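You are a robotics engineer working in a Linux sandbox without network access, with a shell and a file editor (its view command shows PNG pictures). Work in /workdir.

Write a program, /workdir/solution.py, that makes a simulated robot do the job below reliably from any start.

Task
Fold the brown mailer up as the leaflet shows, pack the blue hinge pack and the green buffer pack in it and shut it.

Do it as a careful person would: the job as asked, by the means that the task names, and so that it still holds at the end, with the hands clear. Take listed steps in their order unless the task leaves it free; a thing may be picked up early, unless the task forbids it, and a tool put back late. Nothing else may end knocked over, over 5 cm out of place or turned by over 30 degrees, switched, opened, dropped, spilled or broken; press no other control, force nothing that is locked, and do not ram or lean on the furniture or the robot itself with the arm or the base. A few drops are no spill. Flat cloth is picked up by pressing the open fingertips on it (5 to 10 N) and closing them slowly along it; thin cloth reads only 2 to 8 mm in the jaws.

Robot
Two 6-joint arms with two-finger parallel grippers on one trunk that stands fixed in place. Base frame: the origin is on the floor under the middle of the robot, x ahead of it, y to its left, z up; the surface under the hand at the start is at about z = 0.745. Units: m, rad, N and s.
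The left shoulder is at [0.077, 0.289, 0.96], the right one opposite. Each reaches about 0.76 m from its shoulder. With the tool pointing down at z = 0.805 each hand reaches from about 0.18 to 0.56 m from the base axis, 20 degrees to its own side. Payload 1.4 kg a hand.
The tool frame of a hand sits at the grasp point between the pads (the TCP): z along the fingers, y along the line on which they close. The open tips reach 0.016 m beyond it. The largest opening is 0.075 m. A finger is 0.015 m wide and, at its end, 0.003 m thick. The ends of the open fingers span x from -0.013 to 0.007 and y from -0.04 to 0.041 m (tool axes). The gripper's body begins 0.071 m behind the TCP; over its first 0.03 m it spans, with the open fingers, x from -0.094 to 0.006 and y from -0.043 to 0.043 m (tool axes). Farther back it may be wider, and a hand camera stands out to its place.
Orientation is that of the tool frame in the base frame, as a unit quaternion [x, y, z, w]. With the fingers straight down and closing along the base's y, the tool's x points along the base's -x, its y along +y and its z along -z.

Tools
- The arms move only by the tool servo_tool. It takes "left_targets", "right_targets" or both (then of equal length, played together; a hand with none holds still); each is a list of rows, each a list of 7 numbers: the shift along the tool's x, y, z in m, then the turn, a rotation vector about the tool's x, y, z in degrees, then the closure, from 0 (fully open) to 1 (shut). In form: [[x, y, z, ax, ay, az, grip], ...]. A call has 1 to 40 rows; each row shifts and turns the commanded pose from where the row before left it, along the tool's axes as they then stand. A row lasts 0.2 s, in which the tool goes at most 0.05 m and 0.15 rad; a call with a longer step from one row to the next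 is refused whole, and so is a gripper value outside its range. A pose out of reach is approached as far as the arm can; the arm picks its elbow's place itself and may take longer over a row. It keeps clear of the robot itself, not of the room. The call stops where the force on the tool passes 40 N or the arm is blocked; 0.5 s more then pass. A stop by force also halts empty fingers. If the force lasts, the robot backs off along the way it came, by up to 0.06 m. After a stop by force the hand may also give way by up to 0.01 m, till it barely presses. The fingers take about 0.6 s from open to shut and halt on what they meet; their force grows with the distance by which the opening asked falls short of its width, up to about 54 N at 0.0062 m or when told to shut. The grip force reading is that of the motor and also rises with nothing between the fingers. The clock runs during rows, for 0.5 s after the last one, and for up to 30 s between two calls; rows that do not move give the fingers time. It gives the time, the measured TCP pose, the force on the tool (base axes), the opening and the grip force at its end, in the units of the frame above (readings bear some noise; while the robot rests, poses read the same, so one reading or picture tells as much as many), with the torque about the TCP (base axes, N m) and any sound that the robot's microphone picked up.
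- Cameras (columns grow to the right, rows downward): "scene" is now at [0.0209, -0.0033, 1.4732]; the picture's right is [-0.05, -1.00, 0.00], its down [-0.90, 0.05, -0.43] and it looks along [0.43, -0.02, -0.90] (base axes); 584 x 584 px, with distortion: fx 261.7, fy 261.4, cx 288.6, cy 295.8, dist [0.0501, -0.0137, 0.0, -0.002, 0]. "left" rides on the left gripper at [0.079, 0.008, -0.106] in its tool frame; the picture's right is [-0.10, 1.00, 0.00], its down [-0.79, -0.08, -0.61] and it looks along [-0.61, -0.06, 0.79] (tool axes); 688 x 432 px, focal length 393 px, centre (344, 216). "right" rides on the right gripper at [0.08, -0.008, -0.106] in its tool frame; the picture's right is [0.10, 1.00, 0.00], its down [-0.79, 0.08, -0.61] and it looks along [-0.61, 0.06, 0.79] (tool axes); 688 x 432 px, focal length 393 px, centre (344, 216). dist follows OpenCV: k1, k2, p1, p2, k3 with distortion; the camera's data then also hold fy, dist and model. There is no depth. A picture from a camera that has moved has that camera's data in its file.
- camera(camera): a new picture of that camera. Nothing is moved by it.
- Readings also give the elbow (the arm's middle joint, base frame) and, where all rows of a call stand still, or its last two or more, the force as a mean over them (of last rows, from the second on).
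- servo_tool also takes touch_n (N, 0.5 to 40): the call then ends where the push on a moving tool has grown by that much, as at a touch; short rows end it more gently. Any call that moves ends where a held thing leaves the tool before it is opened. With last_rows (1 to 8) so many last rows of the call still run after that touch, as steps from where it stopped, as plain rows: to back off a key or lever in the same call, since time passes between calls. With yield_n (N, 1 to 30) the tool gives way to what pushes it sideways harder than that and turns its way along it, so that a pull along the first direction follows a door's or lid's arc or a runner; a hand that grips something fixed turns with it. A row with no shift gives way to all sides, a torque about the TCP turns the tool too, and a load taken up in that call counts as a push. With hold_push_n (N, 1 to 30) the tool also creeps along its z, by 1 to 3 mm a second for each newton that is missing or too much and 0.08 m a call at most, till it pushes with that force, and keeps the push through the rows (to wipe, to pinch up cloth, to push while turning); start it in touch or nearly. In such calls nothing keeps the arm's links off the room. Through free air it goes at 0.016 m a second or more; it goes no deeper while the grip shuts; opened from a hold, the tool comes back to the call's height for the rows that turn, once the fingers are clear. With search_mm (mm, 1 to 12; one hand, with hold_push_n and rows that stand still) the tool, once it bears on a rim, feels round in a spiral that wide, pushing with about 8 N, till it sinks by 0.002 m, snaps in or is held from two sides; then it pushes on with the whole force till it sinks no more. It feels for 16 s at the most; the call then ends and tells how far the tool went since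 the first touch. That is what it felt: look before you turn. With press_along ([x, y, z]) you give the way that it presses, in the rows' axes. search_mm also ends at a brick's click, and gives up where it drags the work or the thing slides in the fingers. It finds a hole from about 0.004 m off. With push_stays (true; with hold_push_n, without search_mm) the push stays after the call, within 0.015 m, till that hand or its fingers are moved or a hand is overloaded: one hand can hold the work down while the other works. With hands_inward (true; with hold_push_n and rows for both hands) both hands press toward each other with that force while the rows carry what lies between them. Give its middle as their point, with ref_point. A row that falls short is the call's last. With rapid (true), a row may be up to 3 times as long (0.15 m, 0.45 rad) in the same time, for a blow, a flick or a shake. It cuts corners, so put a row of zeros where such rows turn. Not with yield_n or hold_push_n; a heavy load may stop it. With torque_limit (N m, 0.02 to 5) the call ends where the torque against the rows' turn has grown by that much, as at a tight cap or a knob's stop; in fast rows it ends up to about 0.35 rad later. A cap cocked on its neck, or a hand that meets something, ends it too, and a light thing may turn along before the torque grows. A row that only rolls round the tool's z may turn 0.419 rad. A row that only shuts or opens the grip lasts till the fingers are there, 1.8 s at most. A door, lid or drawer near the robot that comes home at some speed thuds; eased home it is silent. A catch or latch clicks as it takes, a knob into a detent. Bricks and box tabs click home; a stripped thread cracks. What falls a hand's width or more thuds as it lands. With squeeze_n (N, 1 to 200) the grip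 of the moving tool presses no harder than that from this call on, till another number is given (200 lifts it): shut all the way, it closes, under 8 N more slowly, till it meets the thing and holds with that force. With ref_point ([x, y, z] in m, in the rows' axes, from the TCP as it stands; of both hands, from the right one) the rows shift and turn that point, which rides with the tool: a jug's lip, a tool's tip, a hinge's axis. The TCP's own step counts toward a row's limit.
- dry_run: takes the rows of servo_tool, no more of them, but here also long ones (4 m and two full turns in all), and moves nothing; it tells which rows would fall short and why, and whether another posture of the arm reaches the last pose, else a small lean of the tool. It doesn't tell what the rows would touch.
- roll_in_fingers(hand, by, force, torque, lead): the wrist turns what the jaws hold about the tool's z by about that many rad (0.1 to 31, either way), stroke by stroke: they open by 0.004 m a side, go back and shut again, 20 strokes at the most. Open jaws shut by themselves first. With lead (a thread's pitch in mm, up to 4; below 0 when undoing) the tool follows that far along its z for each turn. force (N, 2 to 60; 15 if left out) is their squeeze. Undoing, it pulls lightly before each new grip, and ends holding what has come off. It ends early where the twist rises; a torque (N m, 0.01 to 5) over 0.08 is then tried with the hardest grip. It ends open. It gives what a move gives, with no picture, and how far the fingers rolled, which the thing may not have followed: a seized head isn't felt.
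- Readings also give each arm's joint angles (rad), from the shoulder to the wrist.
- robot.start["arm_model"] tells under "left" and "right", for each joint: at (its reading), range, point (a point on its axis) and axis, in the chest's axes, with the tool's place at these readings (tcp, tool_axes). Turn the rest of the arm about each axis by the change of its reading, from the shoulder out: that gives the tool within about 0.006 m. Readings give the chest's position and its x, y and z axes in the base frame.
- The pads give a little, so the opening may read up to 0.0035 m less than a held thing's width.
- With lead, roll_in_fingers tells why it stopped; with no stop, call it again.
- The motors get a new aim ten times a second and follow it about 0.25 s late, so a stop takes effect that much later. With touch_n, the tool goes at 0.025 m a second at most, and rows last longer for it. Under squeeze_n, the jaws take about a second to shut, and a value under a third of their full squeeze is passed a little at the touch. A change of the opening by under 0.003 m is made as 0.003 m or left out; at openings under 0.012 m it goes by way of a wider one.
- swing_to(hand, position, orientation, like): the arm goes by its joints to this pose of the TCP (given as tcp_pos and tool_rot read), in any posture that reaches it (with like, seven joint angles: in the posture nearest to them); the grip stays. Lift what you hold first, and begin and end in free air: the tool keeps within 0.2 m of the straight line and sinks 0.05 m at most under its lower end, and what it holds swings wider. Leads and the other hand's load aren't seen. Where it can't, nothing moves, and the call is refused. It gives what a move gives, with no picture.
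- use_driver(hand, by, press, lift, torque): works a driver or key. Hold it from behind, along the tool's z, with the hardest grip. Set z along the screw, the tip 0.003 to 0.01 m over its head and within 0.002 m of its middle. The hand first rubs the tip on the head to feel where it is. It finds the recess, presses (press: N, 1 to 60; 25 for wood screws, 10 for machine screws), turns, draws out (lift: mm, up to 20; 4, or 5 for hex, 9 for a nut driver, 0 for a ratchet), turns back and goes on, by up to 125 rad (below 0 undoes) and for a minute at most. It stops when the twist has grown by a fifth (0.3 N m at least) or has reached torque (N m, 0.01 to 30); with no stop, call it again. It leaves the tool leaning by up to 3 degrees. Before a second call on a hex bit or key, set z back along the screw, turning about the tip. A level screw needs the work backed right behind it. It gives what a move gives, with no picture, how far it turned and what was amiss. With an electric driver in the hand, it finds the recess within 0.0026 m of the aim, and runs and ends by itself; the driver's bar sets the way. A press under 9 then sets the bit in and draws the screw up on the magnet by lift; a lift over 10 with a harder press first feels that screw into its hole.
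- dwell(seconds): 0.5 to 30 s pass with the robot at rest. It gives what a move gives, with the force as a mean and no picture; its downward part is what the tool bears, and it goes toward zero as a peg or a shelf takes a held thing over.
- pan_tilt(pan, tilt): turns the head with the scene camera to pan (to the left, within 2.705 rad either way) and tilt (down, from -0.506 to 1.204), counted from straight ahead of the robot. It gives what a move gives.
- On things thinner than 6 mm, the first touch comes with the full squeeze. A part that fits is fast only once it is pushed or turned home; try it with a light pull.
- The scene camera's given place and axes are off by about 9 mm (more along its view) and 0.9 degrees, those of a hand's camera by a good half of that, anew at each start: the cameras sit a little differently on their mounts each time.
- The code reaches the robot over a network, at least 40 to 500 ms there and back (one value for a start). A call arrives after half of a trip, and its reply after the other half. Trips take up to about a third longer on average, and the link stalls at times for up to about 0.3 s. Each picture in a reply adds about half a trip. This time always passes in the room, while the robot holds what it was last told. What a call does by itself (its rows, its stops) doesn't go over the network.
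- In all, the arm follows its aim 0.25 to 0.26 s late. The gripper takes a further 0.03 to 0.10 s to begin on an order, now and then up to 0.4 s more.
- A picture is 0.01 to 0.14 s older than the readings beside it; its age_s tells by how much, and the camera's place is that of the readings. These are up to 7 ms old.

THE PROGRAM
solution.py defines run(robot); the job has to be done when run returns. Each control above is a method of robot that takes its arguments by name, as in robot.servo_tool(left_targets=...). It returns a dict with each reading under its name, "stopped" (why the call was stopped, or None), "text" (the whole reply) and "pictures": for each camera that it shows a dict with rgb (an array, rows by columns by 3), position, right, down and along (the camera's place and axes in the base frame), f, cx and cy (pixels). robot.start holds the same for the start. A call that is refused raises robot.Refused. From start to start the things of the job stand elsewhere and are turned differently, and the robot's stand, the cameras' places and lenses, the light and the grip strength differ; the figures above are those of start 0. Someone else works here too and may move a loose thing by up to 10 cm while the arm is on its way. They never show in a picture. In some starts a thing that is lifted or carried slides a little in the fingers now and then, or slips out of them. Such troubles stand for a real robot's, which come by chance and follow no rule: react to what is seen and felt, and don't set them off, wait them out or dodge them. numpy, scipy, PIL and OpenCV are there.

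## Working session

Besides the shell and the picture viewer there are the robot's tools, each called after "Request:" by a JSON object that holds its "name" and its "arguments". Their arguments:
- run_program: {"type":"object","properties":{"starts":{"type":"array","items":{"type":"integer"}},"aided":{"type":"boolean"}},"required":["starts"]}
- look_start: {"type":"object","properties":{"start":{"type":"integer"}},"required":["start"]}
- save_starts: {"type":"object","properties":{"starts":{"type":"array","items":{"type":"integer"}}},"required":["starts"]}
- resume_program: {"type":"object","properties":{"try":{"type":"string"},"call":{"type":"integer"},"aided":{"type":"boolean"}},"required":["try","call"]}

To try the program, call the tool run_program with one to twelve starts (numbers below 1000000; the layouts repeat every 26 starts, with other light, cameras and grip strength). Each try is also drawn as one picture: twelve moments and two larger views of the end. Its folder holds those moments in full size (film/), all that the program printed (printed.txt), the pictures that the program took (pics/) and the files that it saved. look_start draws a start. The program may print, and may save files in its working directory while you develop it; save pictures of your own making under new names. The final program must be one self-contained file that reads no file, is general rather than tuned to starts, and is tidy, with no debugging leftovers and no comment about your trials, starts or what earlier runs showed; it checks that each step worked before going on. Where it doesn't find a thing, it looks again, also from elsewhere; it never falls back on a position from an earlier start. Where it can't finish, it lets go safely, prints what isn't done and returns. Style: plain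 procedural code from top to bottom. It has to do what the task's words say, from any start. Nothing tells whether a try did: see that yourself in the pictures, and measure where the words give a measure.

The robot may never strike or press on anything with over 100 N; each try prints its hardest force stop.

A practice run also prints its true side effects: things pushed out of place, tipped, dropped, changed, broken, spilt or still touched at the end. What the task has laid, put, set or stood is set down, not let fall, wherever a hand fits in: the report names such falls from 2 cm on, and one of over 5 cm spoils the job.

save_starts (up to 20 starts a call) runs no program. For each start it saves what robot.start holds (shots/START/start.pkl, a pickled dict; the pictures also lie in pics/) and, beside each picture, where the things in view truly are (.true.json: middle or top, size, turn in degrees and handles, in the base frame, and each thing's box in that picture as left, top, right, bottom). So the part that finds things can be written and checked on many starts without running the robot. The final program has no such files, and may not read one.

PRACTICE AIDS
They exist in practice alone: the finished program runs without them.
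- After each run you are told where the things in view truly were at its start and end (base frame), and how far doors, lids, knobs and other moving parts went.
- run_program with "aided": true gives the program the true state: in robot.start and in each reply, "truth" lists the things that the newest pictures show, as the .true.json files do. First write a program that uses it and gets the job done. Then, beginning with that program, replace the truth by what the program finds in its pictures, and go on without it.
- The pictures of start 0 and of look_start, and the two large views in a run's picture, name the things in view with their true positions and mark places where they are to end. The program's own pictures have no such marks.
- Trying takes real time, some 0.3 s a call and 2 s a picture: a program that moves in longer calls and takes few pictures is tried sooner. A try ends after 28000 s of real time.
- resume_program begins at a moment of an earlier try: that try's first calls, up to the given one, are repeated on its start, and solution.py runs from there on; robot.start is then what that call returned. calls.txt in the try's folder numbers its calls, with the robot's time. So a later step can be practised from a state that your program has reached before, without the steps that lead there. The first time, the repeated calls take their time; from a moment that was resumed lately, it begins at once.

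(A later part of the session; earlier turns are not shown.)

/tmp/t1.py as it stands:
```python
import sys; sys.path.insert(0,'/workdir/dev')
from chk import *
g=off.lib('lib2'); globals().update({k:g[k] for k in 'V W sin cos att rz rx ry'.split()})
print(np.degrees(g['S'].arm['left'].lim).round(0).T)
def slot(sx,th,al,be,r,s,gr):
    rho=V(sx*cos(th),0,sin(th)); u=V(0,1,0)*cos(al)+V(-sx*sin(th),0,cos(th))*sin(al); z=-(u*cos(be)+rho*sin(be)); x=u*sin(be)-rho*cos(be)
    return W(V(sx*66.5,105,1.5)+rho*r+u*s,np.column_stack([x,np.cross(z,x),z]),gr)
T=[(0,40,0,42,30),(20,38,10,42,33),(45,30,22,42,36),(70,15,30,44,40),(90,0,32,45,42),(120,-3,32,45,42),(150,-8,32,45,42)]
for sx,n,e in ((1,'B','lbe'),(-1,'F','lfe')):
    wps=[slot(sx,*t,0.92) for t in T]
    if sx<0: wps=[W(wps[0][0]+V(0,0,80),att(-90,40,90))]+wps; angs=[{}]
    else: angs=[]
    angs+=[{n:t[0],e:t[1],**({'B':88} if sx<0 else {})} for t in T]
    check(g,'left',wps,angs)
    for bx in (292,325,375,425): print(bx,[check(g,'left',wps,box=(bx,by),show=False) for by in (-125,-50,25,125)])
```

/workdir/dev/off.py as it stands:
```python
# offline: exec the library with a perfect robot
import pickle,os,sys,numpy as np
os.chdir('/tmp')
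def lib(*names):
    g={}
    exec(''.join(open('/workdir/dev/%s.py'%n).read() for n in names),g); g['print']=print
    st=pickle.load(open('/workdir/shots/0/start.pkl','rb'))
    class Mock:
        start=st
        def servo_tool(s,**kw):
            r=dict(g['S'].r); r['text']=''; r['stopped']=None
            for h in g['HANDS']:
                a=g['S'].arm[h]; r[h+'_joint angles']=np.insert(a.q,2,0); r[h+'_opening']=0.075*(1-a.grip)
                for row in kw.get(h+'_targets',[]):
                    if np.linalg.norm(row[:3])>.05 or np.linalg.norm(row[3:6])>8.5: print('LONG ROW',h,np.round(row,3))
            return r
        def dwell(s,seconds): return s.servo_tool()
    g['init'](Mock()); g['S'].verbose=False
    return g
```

```bash
cd /workdir; cat dev/vis.py; echo ------; cat dev/cal.py; echo ------; cat dev/see2.py; echo -----; cat dev/t1.py
```

```text
# ---- the blank: name -> (parent, point on the hinge, hinge axis, outline); mm, lying flat
def both(p): return p+[(x,-y) for x,y in p[::-1]]
PANELS={'base':(None,(0,0),(0,0),both([(-66.5,108),(66.5,108)])),
 'F':('base',(-66.5,0),(0,1),both([(-134,105),(-66.5,105)])),'B':('base',(66.5,0),(0,-1),both([(66.5,105),(135,105)])),
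 'Lid':('B',(135,0),(0,-1),both([(135,97),(263,97)])),'Tuck':('Lid',(263,0),(0,-1),both([(263,93),(303,93),(315,89),(322,81),(324,72)]))}
EAR=[(70,105),(70,161),(74,165),(117,165),(130,142),(132,105)]
for c,s in (('l',1),('r',-1)):
    for n,par,y0,poly in (('fe','F',105,[(-x,y) for x,y in EAR]),('be','B',105,EAR),('O','base',108,[(-68,108),(-68,176),(68,176),(68,108)]),
        ('T',c+'O',176,[(-64,176),(-64,183),(64,183),(64,176)]),('I',c+'T',183,[(-64,183),(-61.5,248),(61.5,248),(64,183)]),
        ('W','Lid',97,[(136,97),(146,122),(160,136),(175,146),(187,152),(200,155),(238,155),(256,99),(256,97)])):
        PANELS[c+n]=(par,(0,s*y0),(s,0),[(x,s*y) for x,y in poly])
NAMES=list(PANELS); TABLE=745.
def outline_samples():
    planes,rows=[],[]
    for i,n in enumerate(NAMES):
        A=np.array(PANELS[n][3],float); D=np.roll(A,-1,0)-A; L=np.linalg.norm(D,axis=1); N=D[:,::-1]*[1,-1]/L[:,None]
        N*=np.sign(np.sum(N*(A-A.mean(0)),1))[:,None]; planes.append((N,np.sum(N*A,1)))
        rows+=[(i,*(a+d*(k+.5)/int(l/5)),0,*m,0) for a,d,l,m in zip(A,D,L,N) for k in range(int(l/5))]
    rows=np.array(rows); return planes,rows[:,0].astype(int),rows[:,1:4],rows[:,4:7]
PLANES,EDGE_ID,EDGE_P,EDGE_N=outline_samples()
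def frames(box):
    T={}
    for n,(par,piv,ax,_) in PANELS.items():
        R,t=T[par] if par else (rz(box['yaw']),V(box['x'],box['y'],box['z']+1.5))
        r=rotv(V(*ax,0)*np.radians(box.get(n,0))); p=V(*piv,0); T[n]=(R@r,R@(p-r@p)+t)
    return np.array([T[n][0] for n in NAMES]),np.array([T[n][1] for n in NAMES])
def cast(Rs,ts,origin,rays):
    hit=np.full(len(rays),-1); depth=np.full(len(rays),np.inf)
    for i,(R,t,(N,c)) in enumerate(zip(Rs,ts,PLANES)):
        o=(origin-t)@R; d=rays@R; k=(np.copysign(1.5,o[2])-o[2])/(d[:,2]+1e-12)
        on=(k>0)&(k<depth)&((o[:2]+k[:,None]*d[:,:2])@N.T<c+0.01).all(1); hit[on]=i; depth[on]=k[on]
    return hit,depth
def project(v,P,delta=np.zeros(6)):
    c=(P-v.pos-delta[:3])@(rotv(np.radians(delta[3:]))@v.R); z=np.where(c[...,2]>20,c[...,2],np.nan); x=c[...,0]/z; y=c[...,1]/z
    k1,k2,p1,p2,k3=v.dist; r2=x*x+y*y; d=np.where(r2<3,1+k1*r2+k2*r2*r2+k3*r2**3,np.nan)
    return np.nan_to_num(np.stack([v.K[0,0]*(x*d+2*p1*x*y+p2*(r2+2*x*x))+v.K[0,2],v.K[1,1]*(y*d+p1*(r2+2*y*y)+2*p2*x*y)+v.K[1,2]],-1),nan=-999)
def rays_of(v,uv):
    n=cv2.undistortPoints(np.array(uv,float).reshape(-1,1,2),v.K,v.dist).reshape(-1,2); return np.c_[n,np.ones(len(n))]@v.R.T
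def pick(im,uv): return cv2.remap(im,uv[...,0].astype('float32'),uv[...,1].astype('float32'),cv2.INTER_LINEAR)
def view_of(p):
    im=cv2.GaussianBlur(p['rgb'].astype('float32'),(0,0),0.7); light=im.mean(2); level=np.percentile(light,80)
    return SimpleNamespace(rgb=p['rgb'],light=light/level,warm=(im[...,0]-im[...,2])/level,pos=np.array(p['position'])*1e3,
        R=Rot.from_matrix(np.column_stack([p['right'],p['down'],p['along']])).as_matrix(),dist=np.array(p.get('dist',np.zeros(5)),float),
        K=np.array([[p['f'],0,p['cx']],[0,p.get('fy',p['f']),p['cy']],[0,0,1.]]))
def coarse(v,box,reach,turn):
    """Where the flat blank lies in a picture laid out on the table: (score, x, y, yaw)."""
    g=np.arange(-350-reach,351+reach,4.); X,Y=np.meshgrid(g+box['x'],g+box['y'],indexing='ij')
    uv=project(v,np.stack([X,Y,X*0+box['z']+3],-1)); light=pick(v.light,uv); seen=light>0.45
    w=pick(v.warm,uv)/np.maximum(light,0.45); lo,hi=np.percentile(w[seen],(15,90)); w=(np.clip((w-lo)/(hi-lo+1e-6),0,1)-0.5)*seen
    best=(-np.inf,)
    for yaw in box['yaw']+np.arange(-turn,turn+0.1,1.5):
        m=np.zeros((176,176),'uint8')
        for _,_,_,poly in PANELS.values(): cv2.fillPoly(m,[np.int32((np.array(poly)@rz(yaw)[:2,:2].T+350)[:,::-1]*4)],1,shift=4)
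        s=cv2.matchTemplate(w.astype('float32'),2*m.astype('float32')-cv2.dilate(m,np.ones((17,17))),cv2.TM_CCORR); i,j=np.unravel_index(s.argmax(),s.shape)
        best=max(best,(s[i,j]/m.sum(),box['x']+4*i-reach,box['y']+4*j-reach,yaw))
    return best
def edge_points(v,box,delta=np.zeros(6),k=slice(None)):
    Rs,ts=frames(box); R=Rs[EDGE_ID[k]]; P=np.einsum('nij,nj->ni',R,EDGE_P[k])+ts[EDGE_ID[k]]
    return P+1.5*R[:,:,2]*np.sign(np.sum((v.pos-P)*R[:,:,2],1))[:,None],R
def find_edges(v,box,reach):
    """Samples of the card's outline that the view shows, each with the shift (px) to the edge in the picture."""
    P,R=edge_points(v,box); N=np.einsum('nij,nj->ni',R,EDGE_N); uv=project(v,P); t=project(v,P+np.cross(N,R[:,:,2]))-uv
    n=t[:,::-1]*[1,-1]/(np.linalg.norm(t,axis=1)[:,None]+1e-9); n*=np.sign(np.sum((project(v,P+N)-uv)*n,1))[:,None]
    k=np.flatnonzero((uv>6).all(1)&(uv<np.array(v.light.shape[::-1])-7).all(1))
    if len(k)==0: return k,n[k],uv[k],np.zeros(0)
    Rs,ts=frames(box); gap=max(3,min(reach,8))
    hits=[cast(Rs,ts,v.pos,rays_of(v,uv[k]+s*n[k]))[0] for s in (-1,2,gap)]
    k=k[(hits[0]==EDGE_ID[k])&(hits[1]<0)&(hits[2]<0)]
    if len(k)==0: return k,n[k],uv[k],np.zeros(0)
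    s=np.arange(-reach-7,reach+7.1,0.5); at=uv[k,None]+n[k,None]*s[:,None]; w=pick(v.warm,at); l=pick(v.light,at)
    e=(w[:,12:-16]-w[:,16:-12])*(np.maximum(l[:,22:-6],l[:,28:])>0.45)*(l[:,:-28]>0.45)
    j=e.argmax(1); i=np.arange(len(k)); c=np.clip(j,1,e.shape[1]-2); a,b,d=e[i,c-1],e[i,c],e[i,c+1]
    shift=s[14+j]+0.5*np.clip((d-a)/(2*np.maximum(2*b-a-d,1e-6)),-.5,.5); good=e[i,j]>0.05
    return k[good],n[k][good],uv[k][good],shift[good]
def fit_camera(v,box,reaches=(24,16,10,6,4,3)):
    for reach in reaches:
        k,n,uv,shift=find_edges(v,box,reach)
        if len(k)<40: return None
        P=edge_points(v,box,k=k)[0]; J=np.column_stack([np.sum((project(v,P,d*0.01)-uv)*n,1)/0.01 for d in np.eye(6)]); x=np.zeros(6)
        for _ in range(10):
            r=shift-J@x; w=1/(1+(r/max(0.5,reach/6))**2); H=J.T@(J*w[:,None]); x=np.linalg.solve(H+np.diag([0.01]*3+[0.1]*3),J.T@(w*shift))
        v.pos=v.pos+x[:3]; v.R=rotv(np.radians(x[3:]))@v.R
    v.n=int(np.sum(np.abs(r)<1)); v.of=len(k)
    return H if v.n>max(40,0.6*len(k)) else None
def fingertips(views):
    light=np.percentile([v.light for v in views],85,axis=0); tips=[]
    for u0 in (180,390):
        crop=light[110:270,u0:u0+130]; up=cv2.resize(crop.astype('float32'),None,fx=4,fy=4)
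        dark=up<(np.percentile(crop,3)+np.median(crop[:20]))/2
        _,lab=cv2.connectedComponents(dark.astype('uint8')); row=lab[-1][lab[-1]>0]
        r,c=np.nonzero(lab==np.bincount(row).argmax()); top=r<r.min()+10
        tips.append((u0+(c[top].mean()+.5)/4-.5,110+r.min()/4-.5))
    return np.array(tips)
def camera_of(h,q,par,mount):
    p,R,_=fk(h,q+np.radians(par[:6]+par[6:12]*(q-QMID)))
    return p*1e3+R@(mount[0]+par[12:15]),R@rotv(np.radians(par[15:18]))@mount[1]
def adjust(shots,tips,x):
    """Least squares for both arms' joint errors, the cameras' mounts and the blank's place."""
    sigma=np.r_[np.tile([1.5,1.5,1.5,3,3,3]+[0.7]*6+[4]*3+[0.7]*3,2),10,10,0.7,1.0]
    def residuals(x):
        out=[x/sigma]; Rb=rz(x[39]); org=V(S.seen0['x'],S.seen0['y'],TABLE)
        for v in shots:
            i=18*HANDS.index(v.cam); pos,R=camera_of(v.cam,v.q,x[i:i+18],S.arm[v.cam].mount)
            e=v.weight@np.r_[v.pos-org-Rb.T@(pos-org-x[36:39]),np.degrees(logr(v.R@R.T@Rb))]; out.append(e/(1+e@e/(30 if len(shots)>6 else 1e9))**0.25)
        for h,(v,uv,gap) in tips.items():
            par=x[18*HANDS.index(h):]; m=S.arm[h].mount; c=SimpleNamespace(pos=m[0]+par[12:15],R=rotv(np.radians(par[15:18]))@m[1],K=v.K,dist=v.dist)
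            out.append((project(c,np.array([[4,-gap/2-1.2,0],[4,gap/2+1.2,0]]))-uv).ravel()/0.7)
        return np.concatenate(out)
    for _ in range(4):
        r=residuals(x); J=np.column_stack([(residuals(x+d*0.01)-r)/0.01 for d in np.eye(40)]); x=x-np.linalg.lstsq(J,r,rcond=None)[0]
    S.res=residuals(x)[40:]
    return x
def measure(v,box):
    """Finds the camera's place from the flat blank in its picture."""
    score,x,y,yaw=coarse(v,box,60,7.5); r=rz(box['yaw']-yaw)
    v.pos=r@(v.pos-V(x,y,0))+V(box['x'],box['y'],0); v.R=r@v.R; H=fit_camera(v,box)
    if H is None: return False
    J=fk(v.cam,v.q)[2]*V(1e3,1e3,1e3,57.3,57.3,57.3)[:,None] if v.cam in HANDS else np.zeros((6,6))
    C=4*np.linalg.inv(H+1e-4*np.eye(6))+J@J.T*0.0012**2+np.diag([0.3**2]*3+[0.04**2]*3)
    v.weight=np.linalg.cholesky(np.linalg.inv(C)).T
    return True
------
LOOKS=[((320,110,170),(0,0,0)),((350,50,100),(0,0,-30)),((340,130,130),(-90,30,0)),((370,170,160),(0,0,-90)),((430,130,120),(-90,15,-100)),((320,100,100),(-90,15,-70)),
       ((360,20,150),(-60,25,-20)),((420,170,90),(-90,45,-30)),((380,200,120),(0,25,-60)),((340,70,140),(0,10,20))]
def park(h): return W(S.Rb.T@(V(0.29,SIDE[h]*0.40,0.93)-S.org)*1e3,S.Rb.T@DOWN,0)
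def look(cam):
    p=shot(cam); v=view_of(p); v.cam=cam
    if cam in HANDS:
        a=S.arm[cam]; v.q=joints(cam)-PLAY*a.way
        if not hasattr(a,'mount'):
            R=Rot.from_quat(S.r[cam+'_tool_rot']).as_matrix(); a.mount=(R.T@(v.pos-np.array(S.r[cam+'_tcp_pos'])*1e3)-[0,0,TIP*1e3],R.T@v.R); a.par=np.zeros(18)
        v.pos,v.R=camera_of(cam,v.q,a.par,a.mount)
    elif hasattr(S,'scene'): v.pos,v.R=S.scene
    return v
def calibrate():
    move(left=park('left'),right=park('right'))
    scene=look('scene'); score,x,y,yaw=coarse(scene,dict(x=380,y=20,z=TABLE,yaw=0),160,9)
    box=S.seen0=dict(x=x,y=y,z=TABLE,yaw=0); print('coarse',score,x,y,yaw)
    S.org=V(x,y,TABLE)/1e3; rebase(); shots=[]; tips={}; est=np.zeros(40)
    for h in HANDS:
        own=[]; a=S.arm[h]
        for p,(az,lean,turn) in LOOKS:
            go(h,W(V(*p)-[x,0,0],att(az,lean,turn),0)); v=look(h); own.append(v)
            v.pos=rz(-est[39])@(v.pos-S.org*1e3-est[36:39])+S.org*1e3; v.R=rz(-est[39])@v.R; p0=v.pos.copy()
            ok=measure(v,box)
            if S.verbose or not ok: print(h,p,ok,getattr(v,'n',0),getattr(v,'of',0),v.pos-p0)
            if ok:
                shots.append(v)
                if len(own) in (1,3): est=adjust(shots,tips,est); a.par=est[18*HANDS.index(h):][:18]
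        tips[h]=(v,fingertips(own),S.r[h+'_opening']*1e3); move(**{h:park(h)})
    est=adjust(shots,tips,est)
    for i,h in enumerate(HANDS):
        a=S.arm[h]; a.par=est[18*i:18*i+18]; a.off=np.radians(a.par[:6]); a.slope=np.radians(a.par[6:12]); print(h,a.par)
    S.org=S.org+est[36:39]/1e3; S.Rb=rz(est[39]); rebase(); S.blank=dict(x=S.org[0]*1e3,y=S.org[1]*1e3,z=S.org[2]*1e3,yaw=est[39])
    print('blank',S.org*1e3,est[39].round(2),'true',S.box if hasattr(S,'box') else '','rms %.2f'%S.res[:-8].std(),'tips',S.res[-8:],len(shots))
    ok=measure(scene,S.blank); S.scene=(scene.pos,scene.R); print('scene',ok,scene.n,scene.of)
def key(): return '%.2f'%S.robot.start['pictures']['scene']['f']
def calibrated(name=None):
    name=name or key()
    if name in CACHE:
        c=pickle.loads(CACHE[name])
        for h in HANDS: a=S.arm[h]; a.par,a.mount=c[h]; a.off=np.radians(a.par[:6]); a.slope=np.radians(a.par[6:12])
        S.blank,S.scene,S.true0=c['blank'],c['scene'],c['true0']; S.org=V(S.blank['x'],S.blank['y'],S.blank['z'])/1e3; S.Rb=rz(S.blank['yaw']); rebase()
    else:
        S.verbose=False; calibrate(); S.true0=S.raw
        pickle.dump(dict({h:(S.arm[h].par,S.arm[h].mount) for h in HANDS},blank=S.blank,scene=S.scene,true0=S.true0,key=name),open('cal.pkl','wb'))
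    S.verbose=False; record('cal')
------
def silhouette(v,box,ss=1):
    Rs,ts=frames(box); m=np.zeros(v.light.shape,'uint8')
    for n,R,t in zip(NAMES,Rs,ts):
        A=np.array(PANELS[n][3],float); P=np.c_[A,np.zeros(len(A))]@R.T+t
        cv2.fillPoly(m,[np.int32(np.round(project(v,P)*16))],1,shift=4)
    return m
def learn(v,box):
    m=silhouette(v,box); k=lambda n:np.ones((n,n),'uint8'); ratio=v.warm/np.maximum(v.light,0.1); lit=v.light>0.45
    S.brown=np.median(ratio[(cv2.erode(m,k(5))>0)&lit]); S.tint=np.median(ratio[(cv2.dilate(m,k(25))>cv2.dilate(m,k(7)))&lit])
    S.clutter=cv2.dilate(((brownness(v)>0.35)&(cv2.dilate(m,k(7))==0)).astype('uint8'),k(3))>0
def brownness(v): return (v.warm-S.tint*v.light)/np.maximum(v.light,0.2)/(S.brown-S.tint)
def evidence(v): return (np.clip(brownness(v)*1.25,0,1)-0.5).astype('float32')*~S.clutter
def search(v,box,reach=20,turn=9):
    e=evidence(v); best=(-np.inf,); c=V(box['x'],box['y'],box['z']+50); u=project(v,c); J=np.column_stack([project(v,c+d)-u for d in np.eye(3)[:2]])
    for yaw in box['yaw']+np.arange(-turn,turn+.1,3):
        m=silhouette(v,dict(box,yaw=yaw)); x,y,w,h=cv2.boundingRect(m)
        s=cv2.matchTemplate(np.pad(e,reach)[y:y+h+2*reach,x:x+w+2*reach],m[y:y+h,x:x+w].astype('float32'),cv2.TM_CCORR); i,j=np.unravel_index(s.argmax(),s.shape)
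        if s[i,j]>best[0]: best=(s[i,j],np.linalg.solve(J,V(j-reach,i-reach)),yaw)
    return dict(box,x=box['x']+best[1][0],y=box['y']+best[1][1],yaw=best[2])
def rim(v,box,reach):
    P,R=edge_points(v,box); N=np.einsum('nij,nj->ni',R,EDGE_N); uv=project(v,P); t=project(v,P+np.cross(N,R[:,:,2]))-uv; size=np.linalg.norm(t,axis=1)
    n=t[:,::-1]*[1,-1]/(size[:,None]+1e-9); Rs,ts=frames(box); inside=lambda s:cast(Rs,ts,v.pos,rays_of(v,uv+s*n))[0]>=0
    a,b=inside(-0.8),inside(0.8); n[b]*=-1; k=np.flatnonzero((a!=b)&inside(-2)&~inside(2.5)&(size>0.1))
    s=np.arange(-reach-3,reach+3.1,0.25); at=uv[k,None]+n[k,None]*s[:,None]; w=pick(v.warm-S.tint*v.light,at); br=pick(brownness(v),at)
    e=(w[:,8:-16]-w[:,16:-8])*(br[:,24:]<0.4)*(br[:,:-24]>0.5)
    j=e.argmax(1); i=np.arange(len(k)); good=(e[i,j]>0.03)&(pick(S.clutter.astype('float32'),at).max(1)<0.5)
    return k[good],n[k][good],uv[k][good],s[12+j][good],len(k)
def fit(v,box,slack):
    prior=dict(box); box=dict(box); slack=dict(slack,x=30,y=30,yaw=10); names=list(slack); sig=V(*slack.values())
    for reach in (6,5,4,3,2,2,2):
        k,n,uv,shift,of=rim(v,box,reach)
        J=np.column_stack([np.sum((project(v,edge_points(v,dict(box,**{m:box.get(m,0)+.1}),k=k)[0])-uv)*n,1)*10 for m in names]); x=np.zeros(len(names)); d=V(*[prior.get(m,0)-box.get(m,0) for m in names])
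        for _ in range(8):
            r=shift-J@x; w=1/(1+(r/max(0.5,reach/3))**2); x=np.linalg.solve(J.T@(J*w[:,None])+np.diag(1/sig**2),J.T@(w*shift)+d/sig**2)
        box.update({m:box.get(m,0)+dx for m,dx in zip(names,x)})
    m=silhouette(v,box); e=evidence(v); ring=cv2.dilate(m,np.ones((41,41),'uint8'))>cv2.dilate(m,np.ones((3,3),'uint8'))
    return box,np.sum(np.abs(r)<1)/of,np.sum((e<0)&(cv2.erode(m,np.ones((3,3),'uint8'))>0)),np.sum((e>0)&ring)
-----
import sys,pickle,glob,time; sys.path.insert(0,'/workdir/dev')
import off,numpy as np,cv2
g=off.lib('lib2','vis','cal','see2'); S=g['S']; rng=np.random.default_rng(0); ims=[]
for d in sys.argv[1:]:
  for d in sorted(glob.glob('/workdir/runs/%s*'%d)):
    D=pickle.load(open(d+'/shots.pkl','rb')); sc=[p for p in D['shots'] if p['cam']=='scene']; X=pickle.loads(sc[-1]['hist']['extra']); b=X['blank']
    first=pickle.load(open('/workdir/shots/%s/start.pkl'%d.split('start')[1],'rb'))['pictures']['scene'] if sc[0]['hist']['t']>10 else sc[0]
    v=g['view_of'](first); v.pos,v.R=X['scene']; g['learn'](v,b); print(d,'brown %.2f tint %.2f'%(S.brown,S.tint))
    for p in sc:
        H=p['hist']
        if H['t']<10 or H['box'][2]>2 or any(np.abs((H['Rb']@H['hand'][h][0][0]+H['org']*1e3)[1])<350 for h in H['hand']): continue
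        raw=pickle.loads(H['extra'])['raw']; c=g['rz'](b['yaw']-X['true0'][1])@(raw[0]-X['true0'][0])*1e3
        T=dict(H['ang'],x=b['x']+c[0],y=b['y']+c[1],z=b['z'],yaw=H['box'][1]); v=g['view_of'](p); v.pos,v.R=X['scene']
        slack={n:6 for n,a in H['ang'].items() if abs(a)>10 and not 84<a<96}; slack.update(Lid=slack.get('Lid',2),B=slack.get('B',1.5))
        G=dict(T,x=T['x']+rng.uniform(-25,25),y=T['y']+rng.uniform(-25,25),yaw=T['yaw']+rng.uniform(-5,5)); G.update({n:G.get(n,0)+rng.normal()*s*.7 for n,s in slack.items()})
        t=time.time(); G=g['search'](v,G); E,q,a,bb=g['fit'](v,G,slack)
        print(' t=%.0f'%H['t'],'err',' '.join('%s=%.1f'%(n,E[n]-T.get(n,0)) for n in ['x','y','yaw']+[n for n in slack if n in('F','B','Lid','Tuck','lW','rW')]),'q %.2f miss %d extra %d'%(q,a,bb),'%.1fs'%(time.time()-t))
        im=cv2.resize(p['rgb'],None,fx=3,fy=3,interpolation=cv2.INTER_CUBIC); k,n,uv,sh,_=g['rim'](v,E,2)
        for u in uv: cv2.circle(im,tuple(np.int32((u+.5)*3-.5)),1,(255,0,0),-1)
        u=np.int32(g['project'](v,g['V'](T['x'],T['y'],800))*3); ims.append(im[u[1]-220:u[1]+130,u[0]-240:u[0]+240])
pickle.dump(ims,open('/tmp/ims.pkl','wb'))
```

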